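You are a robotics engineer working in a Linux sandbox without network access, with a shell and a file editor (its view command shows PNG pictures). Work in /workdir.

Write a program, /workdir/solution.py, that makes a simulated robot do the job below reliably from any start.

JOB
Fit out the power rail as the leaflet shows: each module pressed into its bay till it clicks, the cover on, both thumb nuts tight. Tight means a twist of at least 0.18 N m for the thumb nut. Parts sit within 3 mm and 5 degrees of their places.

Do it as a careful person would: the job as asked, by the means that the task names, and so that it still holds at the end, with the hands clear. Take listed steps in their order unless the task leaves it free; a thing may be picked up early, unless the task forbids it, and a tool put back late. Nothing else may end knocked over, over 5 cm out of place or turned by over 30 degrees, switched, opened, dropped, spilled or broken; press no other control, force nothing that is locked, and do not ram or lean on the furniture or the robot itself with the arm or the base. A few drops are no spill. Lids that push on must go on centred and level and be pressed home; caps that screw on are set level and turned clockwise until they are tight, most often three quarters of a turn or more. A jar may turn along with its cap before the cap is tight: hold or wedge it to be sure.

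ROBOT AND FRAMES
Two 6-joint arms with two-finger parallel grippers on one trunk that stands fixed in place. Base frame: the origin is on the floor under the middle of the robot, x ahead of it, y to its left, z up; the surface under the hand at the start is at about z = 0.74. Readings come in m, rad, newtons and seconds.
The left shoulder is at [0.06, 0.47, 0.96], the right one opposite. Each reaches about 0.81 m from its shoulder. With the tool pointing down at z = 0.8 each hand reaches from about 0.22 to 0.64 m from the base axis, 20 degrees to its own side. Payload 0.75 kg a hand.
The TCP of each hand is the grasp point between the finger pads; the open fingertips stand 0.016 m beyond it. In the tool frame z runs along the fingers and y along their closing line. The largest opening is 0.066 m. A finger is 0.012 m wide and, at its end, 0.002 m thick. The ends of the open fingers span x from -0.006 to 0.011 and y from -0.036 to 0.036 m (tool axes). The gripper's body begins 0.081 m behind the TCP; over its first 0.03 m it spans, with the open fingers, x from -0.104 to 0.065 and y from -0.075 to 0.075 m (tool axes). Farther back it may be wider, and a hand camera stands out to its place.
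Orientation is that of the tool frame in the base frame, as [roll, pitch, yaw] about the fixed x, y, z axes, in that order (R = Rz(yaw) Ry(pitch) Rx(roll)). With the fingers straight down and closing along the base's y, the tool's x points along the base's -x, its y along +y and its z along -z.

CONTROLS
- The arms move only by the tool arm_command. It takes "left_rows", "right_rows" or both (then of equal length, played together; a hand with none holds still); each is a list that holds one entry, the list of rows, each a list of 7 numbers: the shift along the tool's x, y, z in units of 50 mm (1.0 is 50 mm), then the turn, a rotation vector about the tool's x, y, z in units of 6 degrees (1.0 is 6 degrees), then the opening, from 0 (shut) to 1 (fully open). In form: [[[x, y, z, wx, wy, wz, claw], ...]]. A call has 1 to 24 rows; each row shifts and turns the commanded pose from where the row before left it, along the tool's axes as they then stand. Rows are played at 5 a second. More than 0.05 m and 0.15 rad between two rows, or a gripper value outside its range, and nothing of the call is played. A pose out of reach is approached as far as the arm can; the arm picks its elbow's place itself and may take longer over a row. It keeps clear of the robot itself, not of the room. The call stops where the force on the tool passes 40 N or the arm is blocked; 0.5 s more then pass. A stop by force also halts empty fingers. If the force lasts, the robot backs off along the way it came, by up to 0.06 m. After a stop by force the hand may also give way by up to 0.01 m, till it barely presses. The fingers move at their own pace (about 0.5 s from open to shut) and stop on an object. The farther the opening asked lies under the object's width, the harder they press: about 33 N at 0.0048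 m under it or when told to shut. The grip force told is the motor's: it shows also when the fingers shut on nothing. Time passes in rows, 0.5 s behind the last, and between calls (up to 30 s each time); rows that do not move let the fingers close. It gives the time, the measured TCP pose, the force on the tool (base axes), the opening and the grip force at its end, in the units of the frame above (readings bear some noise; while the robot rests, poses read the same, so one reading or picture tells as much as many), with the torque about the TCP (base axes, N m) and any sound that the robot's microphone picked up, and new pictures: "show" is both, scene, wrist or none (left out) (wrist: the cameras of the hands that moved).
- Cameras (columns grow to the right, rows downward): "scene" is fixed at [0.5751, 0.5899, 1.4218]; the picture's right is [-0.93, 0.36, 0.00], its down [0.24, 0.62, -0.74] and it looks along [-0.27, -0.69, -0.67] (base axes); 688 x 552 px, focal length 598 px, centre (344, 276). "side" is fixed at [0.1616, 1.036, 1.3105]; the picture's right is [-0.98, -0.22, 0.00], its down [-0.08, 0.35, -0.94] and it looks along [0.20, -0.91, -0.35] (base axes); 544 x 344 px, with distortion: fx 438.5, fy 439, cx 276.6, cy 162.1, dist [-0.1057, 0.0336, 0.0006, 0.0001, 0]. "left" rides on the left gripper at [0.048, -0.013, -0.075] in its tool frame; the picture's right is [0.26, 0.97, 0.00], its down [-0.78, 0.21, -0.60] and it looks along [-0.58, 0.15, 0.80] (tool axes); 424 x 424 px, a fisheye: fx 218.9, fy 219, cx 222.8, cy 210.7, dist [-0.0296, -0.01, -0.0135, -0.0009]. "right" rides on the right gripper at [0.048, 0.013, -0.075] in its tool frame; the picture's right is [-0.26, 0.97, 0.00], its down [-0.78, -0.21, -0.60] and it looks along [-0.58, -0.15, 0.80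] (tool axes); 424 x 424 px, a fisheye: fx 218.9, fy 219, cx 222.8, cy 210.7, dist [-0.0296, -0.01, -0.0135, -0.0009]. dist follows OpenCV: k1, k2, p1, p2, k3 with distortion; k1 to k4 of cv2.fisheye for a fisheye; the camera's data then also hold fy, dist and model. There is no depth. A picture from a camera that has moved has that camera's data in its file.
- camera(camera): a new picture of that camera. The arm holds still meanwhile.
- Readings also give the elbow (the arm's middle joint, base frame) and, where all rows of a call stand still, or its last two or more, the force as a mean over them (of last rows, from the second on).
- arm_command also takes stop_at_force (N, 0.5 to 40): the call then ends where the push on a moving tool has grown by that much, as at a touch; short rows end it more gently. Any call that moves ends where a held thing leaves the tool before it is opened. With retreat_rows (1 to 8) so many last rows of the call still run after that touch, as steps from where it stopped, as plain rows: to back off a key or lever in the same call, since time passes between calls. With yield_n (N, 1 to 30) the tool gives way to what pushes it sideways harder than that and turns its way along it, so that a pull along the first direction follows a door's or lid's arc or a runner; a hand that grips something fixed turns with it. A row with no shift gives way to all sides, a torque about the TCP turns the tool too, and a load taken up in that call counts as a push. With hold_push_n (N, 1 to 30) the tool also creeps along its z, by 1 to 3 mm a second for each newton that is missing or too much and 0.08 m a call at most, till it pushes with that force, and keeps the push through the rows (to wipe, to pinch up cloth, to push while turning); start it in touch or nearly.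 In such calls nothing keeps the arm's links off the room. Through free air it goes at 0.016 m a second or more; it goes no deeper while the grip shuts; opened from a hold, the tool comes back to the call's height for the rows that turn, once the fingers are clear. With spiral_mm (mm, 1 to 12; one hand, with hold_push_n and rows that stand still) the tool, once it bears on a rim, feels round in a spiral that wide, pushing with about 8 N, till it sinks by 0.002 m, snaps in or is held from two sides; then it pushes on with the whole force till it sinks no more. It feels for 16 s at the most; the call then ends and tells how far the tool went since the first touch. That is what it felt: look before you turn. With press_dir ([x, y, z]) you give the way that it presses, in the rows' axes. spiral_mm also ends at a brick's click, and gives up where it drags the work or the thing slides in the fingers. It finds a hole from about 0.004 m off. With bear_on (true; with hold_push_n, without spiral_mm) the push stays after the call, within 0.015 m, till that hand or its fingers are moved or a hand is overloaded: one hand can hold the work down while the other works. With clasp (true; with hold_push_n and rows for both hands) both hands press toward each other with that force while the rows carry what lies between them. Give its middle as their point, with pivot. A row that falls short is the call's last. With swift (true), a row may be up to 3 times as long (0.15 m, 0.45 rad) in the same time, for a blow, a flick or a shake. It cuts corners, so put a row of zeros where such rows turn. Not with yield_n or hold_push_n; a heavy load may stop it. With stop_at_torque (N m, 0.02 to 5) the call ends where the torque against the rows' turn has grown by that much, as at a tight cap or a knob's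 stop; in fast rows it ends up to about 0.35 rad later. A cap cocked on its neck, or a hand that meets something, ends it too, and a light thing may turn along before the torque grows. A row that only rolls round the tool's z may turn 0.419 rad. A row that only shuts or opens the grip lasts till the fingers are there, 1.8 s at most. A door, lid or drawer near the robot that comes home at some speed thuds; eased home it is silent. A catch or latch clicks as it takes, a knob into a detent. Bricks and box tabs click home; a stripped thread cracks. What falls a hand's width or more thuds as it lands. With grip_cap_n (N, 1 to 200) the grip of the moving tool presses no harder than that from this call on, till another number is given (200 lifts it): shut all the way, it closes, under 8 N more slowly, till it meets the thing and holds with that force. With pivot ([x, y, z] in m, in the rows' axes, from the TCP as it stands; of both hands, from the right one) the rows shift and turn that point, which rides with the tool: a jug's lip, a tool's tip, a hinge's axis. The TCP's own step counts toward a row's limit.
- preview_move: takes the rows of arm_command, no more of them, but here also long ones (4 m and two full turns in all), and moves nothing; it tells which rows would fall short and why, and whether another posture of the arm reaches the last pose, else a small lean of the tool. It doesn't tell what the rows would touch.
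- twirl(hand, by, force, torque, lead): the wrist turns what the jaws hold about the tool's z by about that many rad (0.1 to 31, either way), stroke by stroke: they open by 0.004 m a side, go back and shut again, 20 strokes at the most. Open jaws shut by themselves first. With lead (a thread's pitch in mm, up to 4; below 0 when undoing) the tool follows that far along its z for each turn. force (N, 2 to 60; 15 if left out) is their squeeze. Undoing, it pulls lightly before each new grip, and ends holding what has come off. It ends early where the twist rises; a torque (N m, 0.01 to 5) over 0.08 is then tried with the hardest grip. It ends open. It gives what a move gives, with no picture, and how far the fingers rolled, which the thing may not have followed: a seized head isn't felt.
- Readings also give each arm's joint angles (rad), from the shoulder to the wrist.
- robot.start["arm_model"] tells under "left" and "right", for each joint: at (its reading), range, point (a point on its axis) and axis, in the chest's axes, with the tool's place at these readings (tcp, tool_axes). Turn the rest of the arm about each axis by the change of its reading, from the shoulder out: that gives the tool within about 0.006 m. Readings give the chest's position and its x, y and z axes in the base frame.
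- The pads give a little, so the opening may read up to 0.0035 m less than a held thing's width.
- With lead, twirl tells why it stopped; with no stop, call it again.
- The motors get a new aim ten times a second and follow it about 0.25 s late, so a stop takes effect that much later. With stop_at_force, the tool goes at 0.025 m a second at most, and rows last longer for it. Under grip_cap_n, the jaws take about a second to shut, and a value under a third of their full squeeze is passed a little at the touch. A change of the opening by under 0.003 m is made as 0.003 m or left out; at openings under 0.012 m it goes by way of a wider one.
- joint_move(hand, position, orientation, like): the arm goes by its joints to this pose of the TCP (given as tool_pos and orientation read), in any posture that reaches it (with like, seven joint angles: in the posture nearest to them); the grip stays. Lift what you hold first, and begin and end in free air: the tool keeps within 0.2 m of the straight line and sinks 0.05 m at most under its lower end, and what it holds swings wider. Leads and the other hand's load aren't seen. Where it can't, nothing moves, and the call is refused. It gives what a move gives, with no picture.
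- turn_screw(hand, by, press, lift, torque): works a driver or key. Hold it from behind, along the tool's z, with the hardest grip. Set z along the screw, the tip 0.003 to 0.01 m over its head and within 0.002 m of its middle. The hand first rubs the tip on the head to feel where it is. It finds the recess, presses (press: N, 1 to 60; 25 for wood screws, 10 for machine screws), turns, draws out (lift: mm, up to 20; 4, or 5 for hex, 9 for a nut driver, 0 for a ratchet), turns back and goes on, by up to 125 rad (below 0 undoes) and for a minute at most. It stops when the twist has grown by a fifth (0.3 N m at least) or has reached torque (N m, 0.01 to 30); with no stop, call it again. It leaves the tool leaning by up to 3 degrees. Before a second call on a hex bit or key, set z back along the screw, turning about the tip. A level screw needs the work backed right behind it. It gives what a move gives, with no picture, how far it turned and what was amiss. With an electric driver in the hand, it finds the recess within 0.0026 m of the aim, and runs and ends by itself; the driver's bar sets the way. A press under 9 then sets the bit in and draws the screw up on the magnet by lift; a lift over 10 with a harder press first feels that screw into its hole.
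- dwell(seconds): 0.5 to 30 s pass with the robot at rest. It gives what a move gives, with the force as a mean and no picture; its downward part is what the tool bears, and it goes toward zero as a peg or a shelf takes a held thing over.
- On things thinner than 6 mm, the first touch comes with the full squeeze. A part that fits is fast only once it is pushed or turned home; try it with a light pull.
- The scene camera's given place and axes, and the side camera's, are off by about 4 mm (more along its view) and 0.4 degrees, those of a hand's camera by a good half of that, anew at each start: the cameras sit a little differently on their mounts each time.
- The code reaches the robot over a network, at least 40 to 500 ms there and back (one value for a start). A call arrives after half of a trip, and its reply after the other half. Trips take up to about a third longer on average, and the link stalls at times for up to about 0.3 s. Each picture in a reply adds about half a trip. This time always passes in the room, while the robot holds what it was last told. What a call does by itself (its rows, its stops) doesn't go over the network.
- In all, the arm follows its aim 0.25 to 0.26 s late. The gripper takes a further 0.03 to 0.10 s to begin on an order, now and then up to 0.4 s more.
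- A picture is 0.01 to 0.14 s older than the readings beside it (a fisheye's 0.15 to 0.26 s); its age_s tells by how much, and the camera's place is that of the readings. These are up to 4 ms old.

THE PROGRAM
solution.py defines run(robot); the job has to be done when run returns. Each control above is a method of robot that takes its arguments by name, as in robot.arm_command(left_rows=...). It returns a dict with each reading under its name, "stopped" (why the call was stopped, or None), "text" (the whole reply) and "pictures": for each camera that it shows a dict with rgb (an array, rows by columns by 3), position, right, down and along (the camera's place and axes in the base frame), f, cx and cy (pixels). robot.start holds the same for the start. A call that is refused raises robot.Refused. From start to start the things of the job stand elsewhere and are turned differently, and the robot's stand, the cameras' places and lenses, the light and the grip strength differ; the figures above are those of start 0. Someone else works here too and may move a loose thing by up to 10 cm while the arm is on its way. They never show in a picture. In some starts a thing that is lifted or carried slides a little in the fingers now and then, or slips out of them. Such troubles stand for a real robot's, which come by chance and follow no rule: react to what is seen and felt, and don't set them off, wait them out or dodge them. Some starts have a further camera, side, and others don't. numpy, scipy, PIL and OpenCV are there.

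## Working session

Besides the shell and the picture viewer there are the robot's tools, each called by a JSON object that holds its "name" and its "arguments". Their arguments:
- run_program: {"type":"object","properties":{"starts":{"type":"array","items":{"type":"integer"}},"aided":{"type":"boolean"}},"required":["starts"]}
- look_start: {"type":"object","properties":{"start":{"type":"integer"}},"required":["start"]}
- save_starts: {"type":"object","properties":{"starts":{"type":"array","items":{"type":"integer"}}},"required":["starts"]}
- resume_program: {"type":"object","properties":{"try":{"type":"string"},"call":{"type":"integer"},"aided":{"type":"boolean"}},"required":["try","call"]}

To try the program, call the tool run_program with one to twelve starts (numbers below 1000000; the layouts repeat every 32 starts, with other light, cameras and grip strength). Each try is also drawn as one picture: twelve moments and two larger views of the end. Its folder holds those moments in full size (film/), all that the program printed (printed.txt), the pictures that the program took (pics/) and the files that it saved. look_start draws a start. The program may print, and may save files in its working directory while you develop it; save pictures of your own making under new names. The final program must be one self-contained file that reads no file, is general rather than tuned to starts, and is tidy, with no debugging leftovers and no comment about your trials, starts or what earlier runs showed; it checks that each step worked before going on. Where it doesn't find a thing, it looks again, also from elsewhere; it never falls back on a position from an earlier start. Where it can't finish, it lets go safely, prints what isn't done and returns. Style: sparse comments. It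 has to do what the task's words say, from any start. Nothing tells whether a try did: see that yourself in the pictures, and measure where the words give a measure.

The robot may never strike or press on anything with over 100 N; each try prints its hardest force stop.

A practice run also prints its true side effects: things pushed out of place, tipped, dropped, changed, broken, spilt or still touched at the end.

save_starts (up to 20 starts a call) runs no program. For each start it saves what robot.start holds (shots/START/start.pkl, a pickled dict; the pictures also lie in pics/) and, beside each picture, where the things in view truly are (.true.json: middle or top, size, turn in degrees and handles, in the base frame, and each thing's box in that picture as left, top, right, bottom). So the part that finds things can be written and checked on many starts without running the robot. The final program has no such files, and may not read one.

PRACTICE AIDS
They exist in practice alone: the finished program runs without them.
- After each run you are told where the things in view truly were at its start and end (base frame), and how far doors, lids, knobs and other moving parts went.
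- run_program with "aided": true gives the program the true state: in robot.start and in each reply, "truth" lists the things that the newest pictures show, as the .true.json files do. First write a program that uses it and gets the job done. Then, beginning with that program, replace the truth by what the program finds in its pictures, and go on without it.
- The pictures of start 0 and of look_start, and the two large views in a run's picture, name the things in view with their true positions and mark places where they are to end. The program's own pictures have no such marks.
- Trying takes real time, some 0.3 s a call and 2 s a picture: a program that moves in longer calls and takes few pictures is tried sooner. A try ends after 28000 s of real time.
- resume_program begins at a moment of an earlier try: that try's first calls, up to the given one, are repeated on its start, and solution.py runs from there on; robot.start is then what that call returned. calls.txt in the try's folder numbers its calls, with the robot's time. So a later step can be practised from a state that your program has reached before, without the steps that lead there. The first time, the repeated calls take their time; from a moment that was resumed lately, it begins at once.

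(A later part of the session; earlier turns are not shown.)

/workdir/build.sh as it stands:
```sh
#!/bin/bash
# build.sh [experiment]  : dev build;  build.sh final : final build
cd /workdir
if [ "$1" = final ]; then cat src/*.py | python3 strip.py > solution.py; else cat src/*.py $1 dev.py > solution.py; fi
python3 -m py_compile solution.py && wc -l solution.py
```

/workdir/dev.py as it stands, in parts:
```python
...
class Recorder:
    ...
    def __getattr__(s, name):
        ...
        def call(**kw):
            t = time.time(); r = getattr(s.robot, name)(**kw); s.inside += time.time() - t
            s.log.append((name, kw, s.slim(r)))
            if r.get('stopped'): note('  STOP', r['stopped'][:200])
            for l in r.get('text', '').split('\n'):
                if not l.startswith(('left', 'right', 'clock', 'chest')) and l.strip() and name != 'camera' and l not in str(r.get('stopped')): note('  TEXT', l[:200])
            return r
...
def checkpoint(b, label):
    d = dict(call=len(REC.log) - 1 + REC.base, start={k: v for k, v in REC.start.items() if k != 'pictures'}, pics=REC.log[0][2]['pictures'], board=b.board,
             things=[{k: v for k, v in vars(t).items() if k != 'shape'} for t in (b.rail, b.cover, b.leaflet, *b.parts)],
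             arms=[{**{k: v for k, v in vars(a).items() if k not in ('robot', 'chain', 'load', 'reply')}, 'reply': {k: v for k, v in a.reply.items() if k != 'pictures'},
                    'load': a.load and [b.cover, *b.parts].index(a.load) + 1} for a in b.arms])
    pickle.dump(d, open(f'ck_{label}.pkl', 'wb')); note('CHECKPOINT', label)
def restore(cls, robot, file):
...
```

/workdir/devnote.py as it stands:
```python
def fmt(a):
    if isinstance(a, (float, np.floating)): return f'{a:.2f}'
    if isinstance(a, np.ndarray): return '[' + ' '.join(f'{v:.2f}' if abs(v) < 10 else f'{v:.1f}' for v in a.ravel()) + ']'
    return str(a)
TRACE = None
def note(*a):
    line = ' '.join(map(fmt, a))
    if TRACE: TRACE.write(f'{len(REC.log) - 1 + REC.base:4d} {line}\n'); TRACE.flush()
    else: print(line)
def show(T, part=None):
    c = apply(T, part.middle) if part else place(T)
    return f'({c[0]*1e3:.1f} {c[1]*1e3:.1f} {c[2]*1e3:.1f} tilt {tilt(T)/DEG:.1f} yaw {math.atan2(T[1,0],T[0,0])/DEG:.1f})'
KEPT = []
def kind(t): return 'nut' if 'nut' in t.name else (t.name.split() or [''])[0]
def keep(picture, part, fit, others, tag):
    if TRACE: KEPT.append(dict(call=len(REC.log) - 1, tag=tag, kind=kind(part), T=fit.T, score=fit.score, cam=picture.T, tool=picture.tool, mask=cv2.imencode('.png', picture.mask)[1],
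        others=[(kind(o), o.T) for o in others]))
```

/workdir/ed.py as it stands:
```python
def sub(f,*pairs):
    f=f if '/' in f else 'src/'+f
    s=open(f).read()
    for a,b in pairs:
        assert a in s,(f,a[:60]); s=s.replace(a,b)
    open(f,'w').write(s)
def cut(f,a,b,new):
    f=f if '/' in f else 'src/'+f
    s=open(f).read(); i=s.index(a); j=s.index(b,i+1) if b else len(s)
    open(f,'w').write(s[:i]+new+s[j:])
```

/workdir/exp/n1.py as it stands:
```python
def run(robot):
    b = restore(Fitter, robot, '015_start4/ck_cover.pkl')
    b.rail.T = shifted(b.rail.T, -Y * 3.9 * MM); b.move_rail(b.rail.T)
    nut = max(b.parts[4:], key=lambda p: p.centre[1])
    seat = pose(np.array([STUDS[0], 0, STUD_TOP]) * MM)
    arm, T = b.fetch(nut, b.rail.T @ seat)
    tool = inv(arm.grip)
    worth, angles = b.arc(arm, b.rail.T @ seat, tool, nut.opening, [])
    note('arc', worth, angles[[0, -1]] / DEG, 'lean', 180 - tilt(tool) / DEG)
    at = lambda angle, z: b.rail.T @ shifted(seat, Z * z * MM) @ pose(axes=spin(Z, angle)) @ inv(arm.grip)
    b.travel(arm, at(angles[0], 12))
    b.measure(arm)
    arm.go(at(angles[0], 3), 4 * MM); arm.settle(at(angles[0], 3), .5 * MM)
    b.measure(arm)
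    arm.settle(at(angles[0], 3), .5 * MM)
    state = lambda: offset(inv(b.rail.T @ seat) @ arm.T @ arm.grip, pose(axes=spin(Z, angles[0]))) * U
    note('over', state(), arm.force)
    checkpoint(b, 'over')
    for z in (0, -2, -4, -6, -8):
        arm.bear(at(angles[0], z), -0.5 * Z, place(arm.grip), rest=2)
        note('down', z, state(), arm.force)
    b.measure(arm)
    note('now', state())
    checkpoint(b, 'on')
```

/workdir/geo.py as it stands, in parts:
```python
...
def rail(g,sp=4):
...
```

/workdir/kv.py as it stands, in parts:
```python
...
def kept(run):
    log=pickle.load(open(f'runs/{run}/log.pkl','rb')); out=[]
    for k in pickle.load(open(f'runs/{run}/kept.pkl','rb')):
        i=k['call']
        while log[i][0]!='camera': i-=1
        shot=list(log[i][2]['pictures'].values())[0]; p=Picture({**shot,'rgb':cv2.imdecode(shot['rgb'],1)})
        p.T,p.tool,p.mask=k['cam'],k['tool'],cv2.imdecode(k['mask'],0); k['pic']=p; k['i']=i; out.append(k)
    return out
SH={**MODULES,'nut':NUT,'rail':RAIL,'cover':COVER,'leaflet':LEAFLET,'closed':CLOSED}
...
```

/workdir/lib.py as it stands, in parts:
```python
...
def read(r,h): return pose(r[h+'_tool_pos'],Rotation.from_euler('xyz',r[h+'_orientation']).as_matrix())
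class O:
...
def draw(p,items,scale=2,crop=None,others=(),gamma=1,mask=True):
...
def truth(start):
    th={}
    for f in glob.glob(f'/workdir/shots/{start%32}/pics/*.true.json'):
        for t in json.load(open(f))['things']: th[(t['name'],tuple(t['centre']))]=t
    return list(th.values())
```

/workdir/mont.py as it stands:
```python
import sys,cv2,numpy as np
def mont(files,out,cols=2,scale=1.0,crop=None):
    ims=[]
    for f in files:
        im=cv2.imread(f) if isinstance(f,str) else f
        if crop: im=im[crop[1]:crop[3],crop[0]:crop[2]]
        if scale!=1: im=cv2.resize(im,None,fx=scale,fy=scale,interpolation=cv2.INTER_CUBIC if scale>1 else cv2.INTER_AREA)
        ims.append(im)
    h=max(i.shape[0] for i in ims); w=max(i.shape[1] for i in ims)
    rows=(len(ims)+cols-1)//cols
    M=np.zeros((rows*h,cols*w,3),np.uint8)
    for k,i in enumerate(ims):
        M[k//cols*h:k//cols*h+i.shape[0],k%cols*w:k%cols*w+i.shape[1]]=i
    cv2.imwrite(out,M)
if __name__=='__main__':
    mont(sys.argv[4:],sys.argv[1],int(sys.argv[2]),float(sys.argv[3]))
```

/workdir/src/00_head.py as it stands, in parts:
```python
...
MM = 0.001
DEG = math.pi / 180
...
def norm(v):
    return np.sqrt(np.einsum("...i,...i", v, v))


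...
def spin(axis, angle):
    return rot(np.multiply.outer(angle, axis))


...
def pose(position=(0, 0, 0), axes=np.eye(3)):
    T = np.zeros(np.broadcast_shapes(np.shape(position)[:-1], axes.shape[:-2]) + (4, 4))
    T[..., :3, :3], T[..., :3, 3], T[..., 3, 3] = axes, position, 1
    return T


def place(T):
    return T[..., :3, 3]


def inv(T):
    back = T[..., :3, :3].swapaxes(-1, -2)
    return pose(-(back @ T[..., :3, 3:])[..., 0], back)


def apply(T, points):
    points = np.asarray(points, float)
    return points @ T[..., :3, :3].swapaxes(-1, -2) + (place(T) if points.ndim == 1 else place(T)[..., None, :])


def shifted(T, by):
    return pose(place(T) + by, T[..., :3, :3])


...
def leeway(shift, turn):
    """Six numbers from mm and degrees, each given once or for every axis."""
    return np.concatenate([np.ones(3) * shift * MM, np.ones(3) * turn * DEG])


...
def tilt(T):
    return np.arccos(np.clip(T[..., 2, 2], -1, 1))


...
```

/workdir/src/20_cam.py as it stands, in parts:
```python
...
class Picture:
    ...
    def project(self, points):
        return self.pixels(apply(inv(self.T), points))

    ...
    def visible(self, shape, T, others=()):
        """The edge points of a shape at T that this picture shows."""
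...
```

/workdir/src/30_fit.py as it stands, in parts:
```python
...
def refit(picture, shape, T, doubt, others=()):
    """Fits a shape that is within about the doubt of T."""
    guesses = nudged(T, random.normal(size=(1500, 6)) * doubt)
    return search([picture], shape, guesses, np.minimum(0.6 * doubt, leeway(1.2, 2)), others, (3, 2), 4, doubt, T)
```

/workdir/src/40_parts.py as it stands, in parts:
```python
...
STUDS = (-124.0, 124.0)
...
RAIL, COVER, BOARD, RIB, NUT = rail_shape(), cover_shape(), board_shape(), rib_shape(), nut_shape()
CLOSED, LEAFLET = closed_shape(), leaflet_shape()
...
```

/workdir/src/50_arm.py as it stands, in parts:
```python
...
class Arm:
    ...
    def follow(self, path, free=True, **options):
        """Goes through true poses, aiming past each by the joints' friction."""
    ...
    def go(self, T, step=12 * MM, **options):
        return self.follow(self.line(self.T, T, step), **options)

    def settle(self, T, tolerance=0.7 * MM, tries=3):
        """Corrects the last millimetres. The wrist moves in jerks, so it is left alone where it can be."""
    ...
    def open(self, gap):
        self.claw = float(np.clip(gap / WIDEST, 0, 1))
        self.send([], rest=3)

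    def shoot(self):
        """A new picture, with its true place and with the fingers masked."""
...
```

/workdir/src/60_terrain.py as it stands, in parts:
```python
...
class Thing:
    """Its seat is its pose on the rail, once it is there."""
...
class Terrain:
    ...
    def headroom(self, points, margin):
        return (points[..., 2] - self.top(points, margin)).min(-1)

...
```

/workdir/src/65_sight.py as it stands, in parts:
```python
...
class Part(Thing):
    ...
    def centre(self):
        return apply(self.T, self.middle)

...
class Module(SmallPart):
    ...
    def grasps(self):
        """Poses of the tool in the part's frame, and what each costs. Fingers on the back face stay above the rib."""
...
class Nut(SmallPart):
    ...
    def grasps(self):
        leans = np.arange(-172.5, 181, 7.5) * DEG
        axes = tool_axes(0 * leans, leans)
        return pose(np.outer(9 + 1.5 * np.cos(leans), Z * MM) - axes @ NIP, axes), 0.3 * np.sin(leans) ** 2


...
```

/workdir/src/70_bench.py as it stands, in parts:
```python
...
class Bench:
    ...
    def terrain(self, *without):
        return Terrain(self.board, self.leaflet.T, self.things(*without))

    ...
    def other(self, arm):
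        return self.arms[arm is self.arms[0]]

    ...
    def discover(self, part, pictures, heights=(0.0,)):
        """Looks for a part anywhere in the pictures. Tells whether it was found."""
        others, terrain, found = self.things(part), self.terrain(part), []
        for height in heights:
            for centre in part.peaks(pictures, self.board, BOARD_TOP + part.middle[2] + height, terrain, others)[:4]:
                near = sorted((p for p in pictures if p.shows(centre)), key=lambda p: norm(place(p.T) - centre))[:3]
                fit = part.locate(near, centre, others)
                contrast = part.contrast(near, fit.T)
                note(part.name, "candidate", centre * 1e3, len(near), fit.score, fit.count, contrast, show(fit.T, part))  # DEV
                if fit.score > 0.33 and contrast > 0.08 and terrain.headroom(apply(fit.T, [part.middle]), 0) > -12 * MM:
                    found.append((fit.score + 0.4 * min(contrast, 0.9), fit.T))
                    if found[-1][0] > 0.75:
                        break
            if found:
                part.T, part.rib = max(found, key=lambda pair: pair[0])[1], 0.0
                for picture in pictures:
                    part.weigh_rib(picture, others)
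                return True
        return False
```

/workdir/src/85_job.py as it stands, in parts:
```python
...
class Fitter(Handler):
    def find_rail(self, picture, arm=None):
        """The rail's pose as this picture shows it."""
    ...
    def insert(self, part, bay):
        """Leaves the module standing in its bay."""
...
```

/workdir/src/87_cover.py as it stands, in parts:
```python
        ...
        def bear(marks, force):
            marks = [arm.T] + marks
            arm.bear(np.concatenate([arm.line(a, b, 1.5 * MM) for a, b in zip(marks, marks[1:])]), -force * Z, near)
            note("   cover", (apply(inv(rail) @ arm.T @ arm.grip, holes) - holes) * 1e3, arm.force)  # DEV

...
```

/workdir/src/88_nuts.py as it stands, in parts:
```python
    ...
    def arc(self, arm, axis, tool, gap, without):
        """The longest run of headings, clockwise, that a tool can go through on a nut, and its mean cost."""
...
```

```bash
cd /workdir; cat kv.py lib.py; python3 kv.py 016_start4; ls runs/016_start4 runs/016_start4/pics
```

```text
"""kv.py run [first last] : draws kept fits"""
from lib import *
def kept(run):
    log=pickle.load(open(f'runs/{run}/log.pkl','rb')); out=[]
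    for k in pickle.load(open(f'runs/{run}/kept.pkl','rb')):
        i=k['call']
        while log[i][0]!='camera': i-=1
        shot=list(log[i][2]['pictures'].values())[0]; p=Picture({**shot,'rgb':cv2.imdecode(shot['rgb'],1)})
        p.T,p.tool,p.mask=k['cam'],k['tool'],cv2.imdecode(k['mask'],0); k['pic']=p; k['i']=i; out.append(k)
    return out
SH={**MODULES,'nut':NUT,'rail':RAIL,'cover':COVER,'leaflet':LEAFLET,'closed':CLOSED}
if __name__=='__main__':
    run=sys.argv[1]; lo,hi=(int(sys.argv[2]),int(sys.argv[3])) if len(sys.argv)>3 else (0,9999)
    by={}
    for k in kept(run):
        if lo<=k['i']<=hi: by.setdefault(k['i'],[]).append(k)
    ims=[]; sc=float(sys.argv[4]) if len(sys.argv)>4 else 1
    for i,ks in by.items():
        im=draw(ks[0]['pic'],[(SH[k['kind']],k['T']) for k in ks],sc,others=[O(SH[n],T) for n,T in ks[-1]['others'] if n in SH and n not in [k['kind'] for k in ks]],mask=False)[:int(330*sc)]
        cv2.putText(im,f"{i} "+' '.join(f"{k['tag']} {k['score']:.2f}" for k in ks),(2,im.shape[0]-6),0,.5,(255,255,255),1); ims.append(im)
    mont(ims,'v/a.png',min(len(ims),int(4/sc)))
import glob,json,pickle,sys,time,os
open('/tmp/all.py','w').write(''.join(open(_f).read() for _f in sorted(glob.glob('/workdir/src/*.py')))); exec(compile(open('/tmp/all.py').read(),'/tmp/all.py','exec'))
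from mont import mont
np.set_printoptions(precision=2,suppress=True,linewidth=200)
U=np.array([1e3]*3+[1/DEG]*3)
exec(open('/workdir/devnote.py').read())
def loadpic(f):
    d=json.load(open(f.replace('.png','.json'))); d['rgb']=cv2.imread(f)[:,:,::-1].copy(); return d
def logpics(run):
    return [e for e in pickle.load(open(run+'/log.pkl','rb')) if e['tag'].startswith('pic')]
def read(r,h): return pose(r[h+'_tool_pos'],Rotation.from_euler('xyz',r[h+'_orientation']).as_matrix())
class O:
    def __init__(s,shape,T): s.shape,s.T=shape,T
def draw(p,items,scale=2,crop=None,others=(),gamma=1,mask=True):
    im=cv2.resize(np.uint8(255*(p.rgb[:,:,::-1].clip(0,255)/255)**gamma),None,fx=scale,fy=scale,interpolation=cv2.INTER_CUBIC)
    if mask: cv2.drawContours(im,cv2.findContours(cv2.resize(p.mask,None,fx=scale,fy=scale,interpolation=0),cv2.RETR_LIST,cv2.CHAIN_APPROX_SIMPLE)[0],-1,(0,160,255),1)
    for sh,T in items:
        e=p.visible(sh,T,[O(*o) for o in items if o[1] is not T]+list(others))
        if not len(e): continue
        at,n=p.trace(e,T); off,st=p.steps(at,n,e[:,3],2)
        for a,o,s in zip(at,off,st):
            c=(0,255,0) if abs(o)<0.7 and s>0.3 else (255,0,255)
            cv2.circle(im,tuple(np.round(((a+0.5)*scale-0.5)*16).astype(int)),16,c,-1,cv2.LINE_AA,4)
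    if crop is not None:
        u,v,r=crop; im=cv2.getRectSubPix(im,(int(2*r*scale),)*2,(float(u*scale),float(v*scale)))
    return im
def bundle(build,g,free,obs,reaches=(5,4,3,3,2,2,2,1.5,1.5),slack=[.02]*3+[.1]*3):
    """obs: [picture,T,key,others]; build(g,key) -> shape with the same number of points"""
    g=dict(g); n=len(free)
    for reach in reaches:
        blocks=[]; cache={}
        for p,T,key,others in obs:
            if key not in cache: cache[key]=build(g,key),[build({**g,k:g[k]+0.02},key) for k in free]
            sh,shs=cache[key]
            eye=apply(inv(T),place(p.T)); al=sh.outline(eye); e=p.visible(sh,T,others)
            ix=[int(np.argmin(np.abs(al-r).sum((1,2)))) for r in e]
            J,off,tr=p.equations(e,T,reach)
            def dd(s):
                o=s.outline(eye)
                return (((o[ix][:,0]-e[:,0])@T[:3,:3].T)*J[:,:3]).sum(1)/0.02 if len(o)==len(al) else np.zeros(len(e))
            blocks.append((J,np.stack([dd(s) for s in shs],1),off,tr))
        dg=np.zeros(n); dp=[np.zeros(6) for _ in obs]
        for it in range(4):
            A=np.eye(n)/4; b=np.zeros(n); keep=[]; res=[]
            for (J,Jg,off,tr),d in zip(blocks,dp):
                miss=off-J@d-Jg@dg; w=tr/(1+(miss/(0.4*reach))**2)**2; res.append(miss[tr>.5])
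                Hpp=np.linalg.inv((J.T*w)@J+np.diag(1/np.square(slack))); Hpg=(J.T*w)@Jg; bp=(J.T*w)@off
                A+=(Jg.T*w)@Jg-Hpg.T@Hpp@Hpg; b+=(Jg.T*w)@off-Hpg.T@Hpp@bp; keep.append((Hpp,Hpg,bp))
            dg=np.linalg.solve(A,b); dp=[H@(bp-Hg@dg) for H,Hg,bp in keep]
        for k,d in zip(free,dg): g[k]+=d
        for o,d in zip(obs,dp): o[1]=nudged(o[1],d)
    sd=np.sqrt(np.diag(np.linalg.inv(A)))*.4
    print('median miss',np.median(np.abs(np.concatenate(res))))
    print(', '.join(f'{k}={g[k]:.2f}({s:.2f})' for k,s in zip(free,sd)))
    return g
class End(BaseException): pass
class Replay:
    class Refused(Exception): pass
    def __init__(s,run,verbose=False):
        s.log=pickle.load(open(f'/workdir/runs/{run}/log.pkl','rb')); s.i=0; s.start=s.fat(s.log[0][2])
    @staticmethod
    def fat(r):
        r=dict(r); r['pictures']={k:{**p,'rgb':cv2.imdecode(p['rgb'],1)} for k,p in r['pictures'].items()}; return r
    def __getattr__(s,name):
        if name.startswith('__'): raise AttributeError(name)
        def call(**kw):
            if name=='camera':
                while s.i+1<len(s.log) and s.log[s.i+1][0]!='camera': s.i+=1
            if s.i+1>=len(s.log): raise End()
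            if s.log[s.i+1][0]!=name: return s.fat([e for e in s.log[:s.i+1] if e[0]!='camera'][-1][2])
            s.i+=1; return s.fat(s.log[s.i][2])
        return call
def truth(start):
    th={}
    for f in glob.glob(f'/workdir/shots/{start%32}/pics/*.true.json'):
        for t in json.load(open(f))['things']: th[(t['name'],tuple(t['centre']))]=t
    return list(th.values())
runs/016_start4:
calls.txt
film
film.png
kept.pkl
log.pkl
pics
printed.txt
solution.py
trace.txt

runs/016_start4/pics:
279_left.json
279_left.png
281_left.json
281_left.png
```

View /workdir/v/a.png

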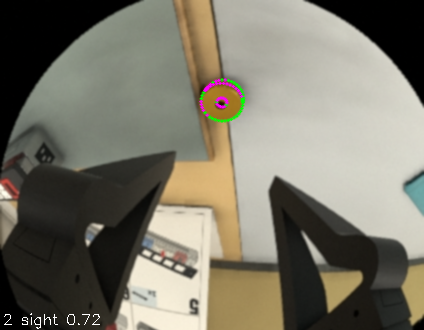

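```bash
cd /workdir; cat > t.py <<'E'
from kv import *
k=kept('016_start4')[0]; p=k['pic']
u,v=p.project(apply(k['T'],[0,0,.01]))
print(k['others'] and [(n,show(T)) for n,T in k['others']])
print(place(p.T), len(p.visible(NUT,k['T'])), len(p.visible(NUT,k['T'],[O(SH[n],T) for n,T in k['others']])))
mont([draw(p,[],8,(u,v,45),mask=False),draw(p,[(NUT,k['T'])],8,(u,v,45),mask=False)],'v/a.png',2)
E
python3 t.py
```

```text
[('rail', '(600.0 14.4 749.6 tilt 0.0 yaw -89.6)'), ('cover', '(598.8 10.7 796.3 tilt 1.1 yaw -89.8)'), ('leaflet', '(719.1 96.0 744.5 tilt 0.2 yaw -92.6)'), ('red', '(599.6 90.9 757.6 tilt 0.0 yaw -89.6)'), ('blue', '(600.5 -62.1 758.5 tilt 0.0 yaw -89.6)'), ('white', '(600.2 -11.1 758.8 tilt 0.0 yaw -89.6)'), ('white', '(599.9 39.9 758.3 tilt 0.0 yaw -89.6)'), ('nut', '(585.5 334.1 737.6 tilt 9.0 yaw -83.2)')]
[0.52 0.36 0.87] 81 32
```

View /workdir/v/a.png

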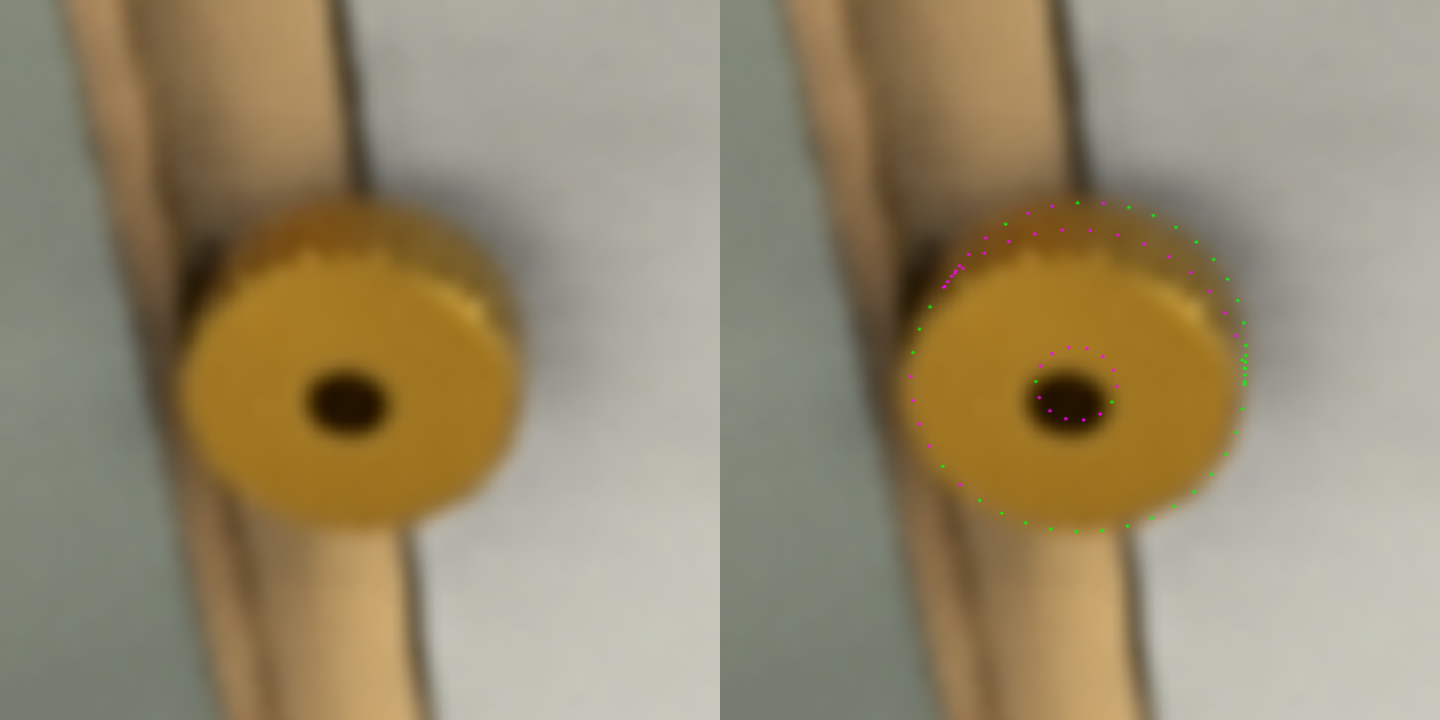

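```bash
cd /workdir; python3 - <<'E'
from ed import *
sub('70_bench.py',('''                if fit.score > 0.33 and contrast > 0.08 and terrain.headroom(apply(fit.T, [part.middle]), 0) > -12 * MM:
''','''                centre = apply(fit.T, part.middle)
                taken = any(norm(centre - other.centre) < 0.35 * (part.width + other.width) for other in others if other in self.parts)
                if fit.score > 0.33 and contrast > 0.08 and not taken and terrain.headroom(centre[None], 0) > -12 * MM:
'''))
E
python3 - <<'E'
import sys; sys.path.insert(0,'/workdir')
import os; os.chdir('/workdir')
from lib import *
for t in truth(4): print(t['name'],t['centre'])
E
python3 - <<'E'
import re
s=open('/workdir/exp/n1.py').read()
s=s.replace("    nut = max(","    b.parts[5].T = None\n    nut = b.parts[4]  # max(")
open('/workdir/exp/n1.py','w').write(s)
E
./build.sh exp/n1.py
```

```text
rail cover [0.485, 0.015, 0.766]
red switch module [0.633, -0.204, 0.773]
white mains module [0.502, 0.24, 0.773]
white mains module [0.421, -0.252, 0.769]
blue charging module [0.416, 0.294, 0.769]
thumb nut [0.586, 0.339, 0.748]
thumb nut [0.506, -0.317, 0.753]
power rail board [0.543, 0.015, 0.751]
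power rail [0.603, 0.015, 0.781]
filler cap [0.458, -0.392, 0.748]
gauge cap [0.533, -0.392, 0.766]
purple cutting [0.444, -0.472, 0.794]
1740 solution.py
```

{"name": "resume_program", "arguments": {"try": "015_start4", "call": 237}}

```text
start 4: the program ran to its end; ended at 481 s after 27 calls; force stops 0; side effects: rail nut is still touched; picture: runs/017_start4/film.png
truly, at the start (base frame, m): rail cover middle [0.485, 0.015, 0.766], turned -90.0 degrees; red switch module middle [0.633, -0.204, 0.773], turned -12.0 degrees; white mains module middle [0.502, 0.24, 0.773], turned 7.0 degrees; white mains module middle [0.421, -0.252, 0.769], turned 162.0 degrees; blue charging module middle [0.416, 0.294, 0.769], turned 127.0 degrees; thumb nut middle [0.586, 0.339, 0.748], turned 163.0 degrees; thumb nut middle [0.506, -0.317, 0.753], turned 6.0 degrees; power rail board middle [0.543, 0.015, 0.751], turned -90.0 degrees; power rail middle [0.603, 0.015, 0.781], turned -90.0 degrees; filler cap middle [0.458, -0.392, 0.748], turned 90.0 degrees; gauge cap middle [0.533, -0.392, 0.766], turned 90.0 degrees; purple cutting middle [0.444, -0.472, 0.794], turned 170.0 degrees
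truly, at the end (base frame, m): rail cover middle [0.6, 0.017, 0.8], turned -90.0 degrees; red switch module middle [0.601, 0.093, 0.782], turned -91.0 degrees; white mains module middle [0.601, 0.042, 0.782], turned -90.0 degrees; white mains module middle [0.601, -0.009, 0.782], turned -90.0 degrees; blue charging module middle [0.601, -0.06, 0.781], turned -90.0 degrees; thumb nut middle [0.6, 0.14, 0.819], turned -81.0 degrees; thumb nut middle [0.506, -0.317, 0.753], turned 6.0 degrees; power rail middle [0.599, 0.016, 0.781], turned -90.0 degrees; power rail board middle [0.543, 0.016, 0.751], turned -90.0 degrees; power rail leaflet middle [0.818, 0.097, 0.873], turned -92.0 degrees; purple cutting middle [0.444, -0.472, 0.794], turned 170.0 degrees; filler cap middle [0.458, -0.392, 0.748], turned 90.0 degrees; green cutting middle [0.51, -0.472, 0.794], turned 90.0 degrees; gauge cap middle [0.533, -0.392, 0.766], turned 90.0 degrees; purple cutting middle [0.576, -0.472, 0.794], turned -110.0 degrees; cutting block middle [0.543, -0.472, 0.75], turned -90.0 degrees
calls 27 pictures 6 real 45 in calls 42 cpu 3 clock 480.4
```

```bash
cd /workdir; cat runs/017_start4/trace.txt; python3 kv.py 017_start4 0 999 1.3
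```

```text
 239 sight thumb nut 0.74 83 contrast 0.99 (587.7 337.2 747.3 tilt 2.3 yaw -136.9) moved [1.46 1.24 -0.04]
 239    rib now 0.00 (587.7 337.2 747.3 tilt 0.0 yaw -136.9)
 239 plan thumb nut left 0.24 lean 22.50 closing [0.00 1.00 0.00] rests 2484
 242 sight thumb nut 0.73 83 contrast 0.90 (587.0 335.7 747.3 tilt 1.5 yaw -136.9) moved [-0.69 -1.56 0.02]
 242    rib now 0.00 (587.0 335.7 747.3 tilt 0.0 yaw -136.9)
 244 at grasp [0.38 0.22 0.39 -0.02 -0.03 0.06] [-6.20 -0.50 3.00]
 245 gap 24.70 [0.66 0.01 0.38 -0.19 -0.14 0.10] [-6.40 0.59 1.96]
 247 grip 0.70 0.77 48 [-0.35 0.17 -0.57 0.05 0.36 -0.02] [0.73 -0.16 -1.05 -0.04 1.80 0.02] gap 24.70
 247 next 0.00 3.04
 247 arc 2.88 [-300.0 -405.0] lean 24.85
 250 grip 0.77 0.81 48 [-0.27 0.07 0.50 -0.04 -0.34 0.02] [-0.63 0.17 0.91 0.05 -1.08 -0.02] gap 24.70
 250 rail 0.60 192 [-0.02 0.43 -0.48 0.09 0.23 -0.04]
 255 grip 0.76 0.77 48 [0.05 -0.03 -0.09 0.03 -0.21 -0.01] [-0.19 0.05 0.25 0.04 -0.52 -0.02] gap 24.70
 255 rail 0.60 175 [-0.17 0.27 -0.15 0.08 0.22 -0.00]
 258 over [0.77 0.05 5.50 0.25 -0.34 -0.15] [12.4 -9.20 -1.20]
 258 CHECKPOINT over
 259 down 0 [-0.23 -1.53 -0.73 0.06 -0.36 0.26] [-4.71 3.26 -0.03]
 260 down -2 [-0.16 -1.04 -1.13 0.03 -0.25 0.02] [-6.08 4.55 1.35]
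 261 down -4 [-0.36 0.35 -2.21 0.28 -0.45 0.36] [-5.65 4.47 0.84]
 262 down -6 [0.10 0.61 -2.51 0.12 -0.33 0.03] [-8.51 6.95 3.45]
 263 down -8 [0.10 0.71 -2.61 0.12 -0.33 0.03] [-7.40 5.49 5.33]
 264 grip 0.40 0.73 48 [-1.09 0.02 0.50 -0.01 0.10 0.00] [1.12 -0.04 -0.58 0.03 6.12 -0.02] gap 24.50
 264 rail 0.63 174 [-1.42 -0.33 0.64 -0.05 0.43 -0.77]
 264 now [-0.20 0.40 -3.19 -5.70 -2.53 0.79]
 264 CHECKPOINT on
```

View /workdir/v/a.png

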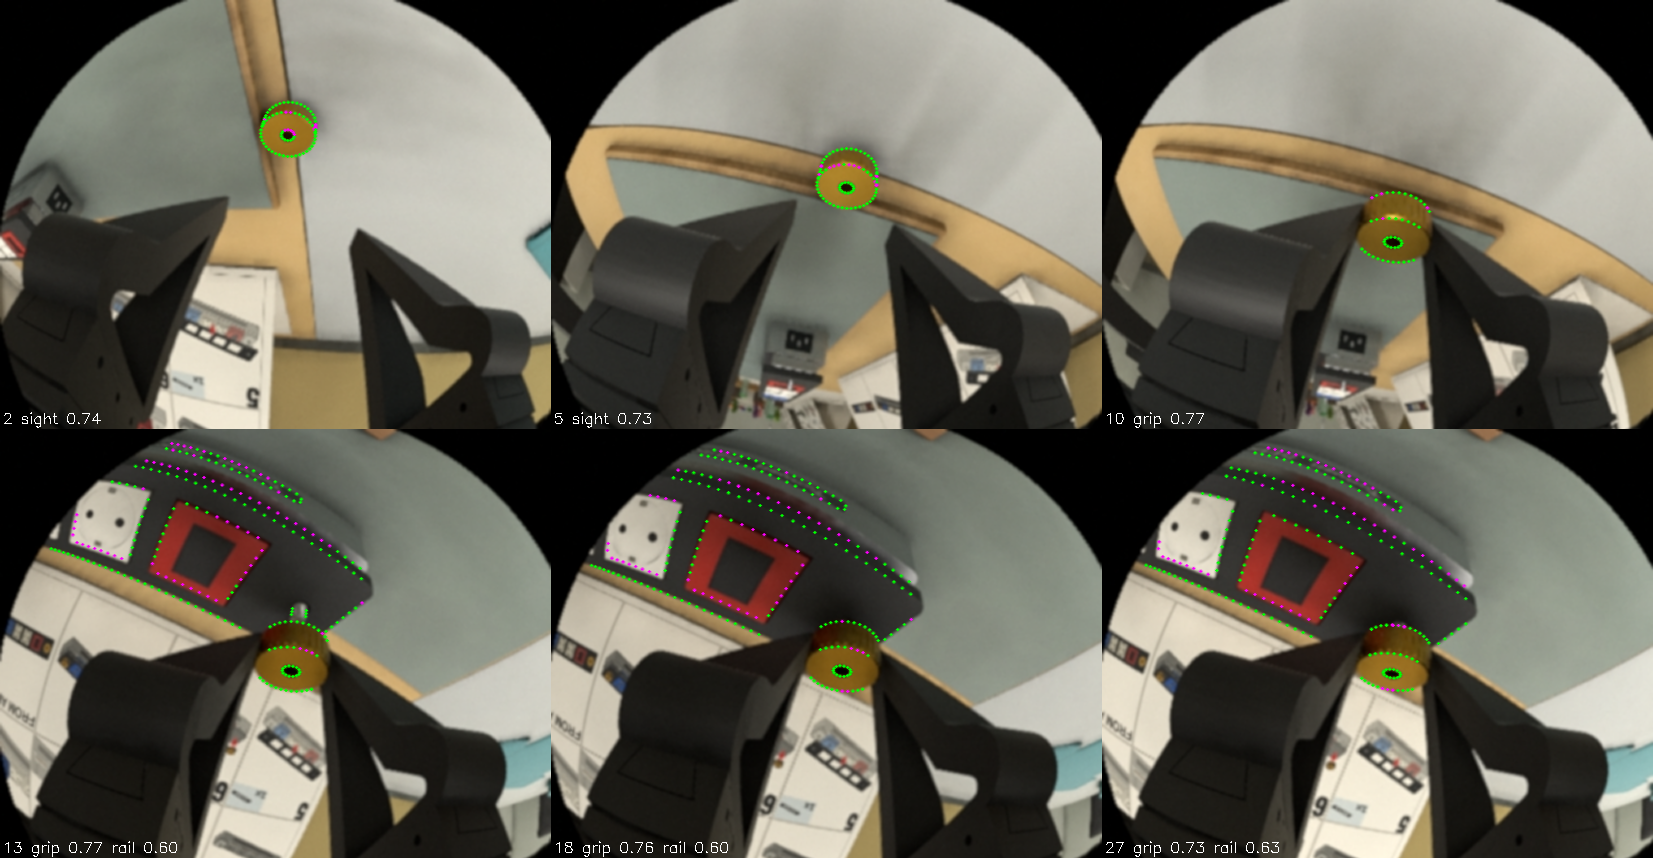

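```bash
cd /workdir; python3 - <<'E'
from ed import *
s=open('dev.py').read()
s=s.replace("""            if r.get('stopped'): note(""","""            if name == 'camera' and r.get('truth'):
                note('  TRUE', *[f"{t['name'][-6:]} {t.get('centre')} {t.get('turn', t.get('yaw_deg'))}" for t in r['truth'] if t['name'] in ('thumb nut', 'power rail')])
            if r.get('stopped'): note(""")
open('dev.py','w').write(s)
E
cat shots/4/pics/*scene*.true.json | head -c 900
cat > exp/n2.py <<'E'
def run(robot):
    b = restore(Fitter, robot, '017_start4/ck_on.pkl')
    arm = b.arms[0]; nut = arm.load
    seat = pose(np.array([STUDS[0], 0, 0]) * MM)
    tools, price = nut.grasps()
    tool = tools[np.argmin(np.abs(180 - tilt(tools) / DEG - 22.5) + (tools[:, 0, 2] < 0))]
    worth, angles = b.arc(arm, b.rail.T @ shifted(seat, Z * 58 * MM), tool, nut.opening, [])
    note('arc', worth, angles[[0, -1]] / DEG)
    angles = np.linspace(angles[0], angles[-1], math.ceil(abs(angles[0] - angles[-1]) / 0.14) + 1)
    height = 61 * MM
    at = lambda angle, z: b.rail.T @ shifted(seat, Z * z) @ pose(axes=spin(Z, angle)) @ tool
    centre = apply(inv(tool), nut.middle)
    def state():
        T = inv(b.rail.T @ seat) @ arm.T @ inv(tool)
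        return apply(T, nut.middle) * 1e3 - [0, 0, 10], math.atan2(T[1, 0], T[0, 0]) / DEG, arm.force, np.array(arm.reply['left_torque'])
    for k in range(12):
        done = arm.bear(at(angles[1:], height), -2 * Z, centre, stop_at_torque=0.3)
        note('stroke', k, done, *state())
        nut.T, arm.load = b.rail.T @ shifted(seat, Z * height), None
        arm.open(40 * MM)
        note('   open', *state())
        arm.follow(at(angles[::-1], height + 1.5 * MM))
        note('   back', *state())
        picture = arm.shoot()
        fit = refit(picture, NUT, nut.T, leeway(2, 3), [Thing('', CLOSED, b.rail.T)])
        keep(picture, nut, fit, [], 'nut')
        nut.T = fit.T
        b.find_rail(picture)
        rel = inv(b.rail.T @ seat) @ fit.T
        note('   nut', fit.score, place(rel) * 1e3, rel[:3, 2] / DEG)
        height = rel[2, 3]
        arm.go(at(angles[0], height)); arm.settle(at(angles[0], height), MM, 1)
        note('   at', *state())
        arm.open(0)
        note('   shut', arm.gap * 1e3, *state())
        checkpoint(b, f's{k}')
E
./build.sh exp/n2.py
```

```text
{"time_s": 0.0, "things": [{"name": "rail cover", "centre": [0.485, 0.015, 0.766], "size": [0.284, 0.058, 0.008], "yaw": -90.0, "tilt": 0, "foot_top_z": [0.762, 0.77], "box": [296, 239, 352, 373]}, {"name": "red switch module", "centre": [0.633, -0.204, 0.773], "size": [0.045, 0.048, 0.047], "yaw": -12.0, "tilt": 0, "foot_top_z": [0.75, 0.797], "box": [250, 188, 282, 224]}, {"name": "white mains module", "centre": [0.502, 0.24, 0.773], "size": [0.045, 0.048, 0.047], "yaw": 7.0, "tilt": 0, "foot_top_z": [0.75, 0.797], "box": [276, 393, 311, 437]}, {"name": "white mains module", "centre": [0.421, -0.252, 0.769], "size": [0.045, 0.048, 0.047], "yaw": 162.0, "tilt": 14, "foot_top_z": [0.739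, 0.799], "box": [359, 182, 392, 219]}, {"name": "blue charging module", "centre": [0.416, 0.294, 0.769], "size": [0.045, 0.048, 0.047], "yaw": 127.0, "tilt": 11, "foot_top_z": [0.739, 0.798], "box": [325,1753 solution.py
```

{"name": "resume_program", "arguments": {"try": "017_start4", "call": 264, "aided": true}}

```text
start 4: the program ran to its end; ended at 650 s after 82 calls; force stops 0; side effects: rail nut is still touched; picture: runs/018_start4/film.png
truly, at the start (base frame, m): rail cover middle [0.485, 0.015, 0.766], turned -90.0 degrees; red switch module middle [0.633, -0.204, 0.773], turned -12.0 degrees; white mains module middle [0.502, 0.24, 0.773], turned 7.0 degrees; white mains module middle [0.421, -0.252, 0.769], turned 162.0 degrees; blue charging module middle [0.416, 0.294, 0.769], turned 127.0 degrees; thumb nut middle [0.586, 0.339, 0.748], turned 163.0 degrees; thumb nut middle [0.506, -0.317, 0.753], turned 6.0 degrees; power rail board middle [0.543, 0.015, 0.751], turned -90.0 degrees; power rail middle [0.603, 0.015, 0.781], turned -90.0 degrees; filler cap middle [0.458, -0.392, 0.748], turned 90.0 degrees; gauge cap middle [0.533, -0.392, 0.766], turned 90.0 degrees; purple cutting middle [0.444, -0.472, 0.794], turned 170.0 degrees
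truly, at the end (base frame, m): rail cover middle [0.599, 0.017, 0.8], turned -89.0 degrees; red switch module middle [0.599, 0.093, 0.782], turned -90.0 degrees; white mains module middle [0.6, 0.042, 0.782], turned -89.0 degrees; white mains module middle [0.6, -0.009, 0.782], turned -89.0 degrees; blue charging module middle [0.601, -0.06, 0.781], turned -89.0 degrees; thumb nut middle [0.597, 0.141, 0.815], turned 92.0 degrees; thumb nut middle [0.506, -0.317, 0.753], turned 6.0 degrees; power rail middle [0.599, 0.017, 0.781], turned -89.0 degrees; power rail board middle [0.544, 0.015, 0.751], turned -90.0 degrees; power rail leaflet middle [0.818, 0.097, 0.873], turned -92.0 degrees; purple cutting middle [0.444, -0.472, 0.794], turned 170.0 degrees; filler cap middle [0.458, -0.392, 0.748], turned 90.0 degrees; green cutting middle [0.51, -0.472, 0.794], turned 90.0 degrees; gauge cap middle [0.533, -0.392, 0.766], turned 90.0 degrees; purple cutting middle [0.576, -0.472, 0.794], turned -110.0 degrees; cutting block middle [0.543, -0.472, 0.75], turned -90.0 degrees
calls 82 pictures 12 real 212 in calls 209 cpu 4 clock 650.0
```

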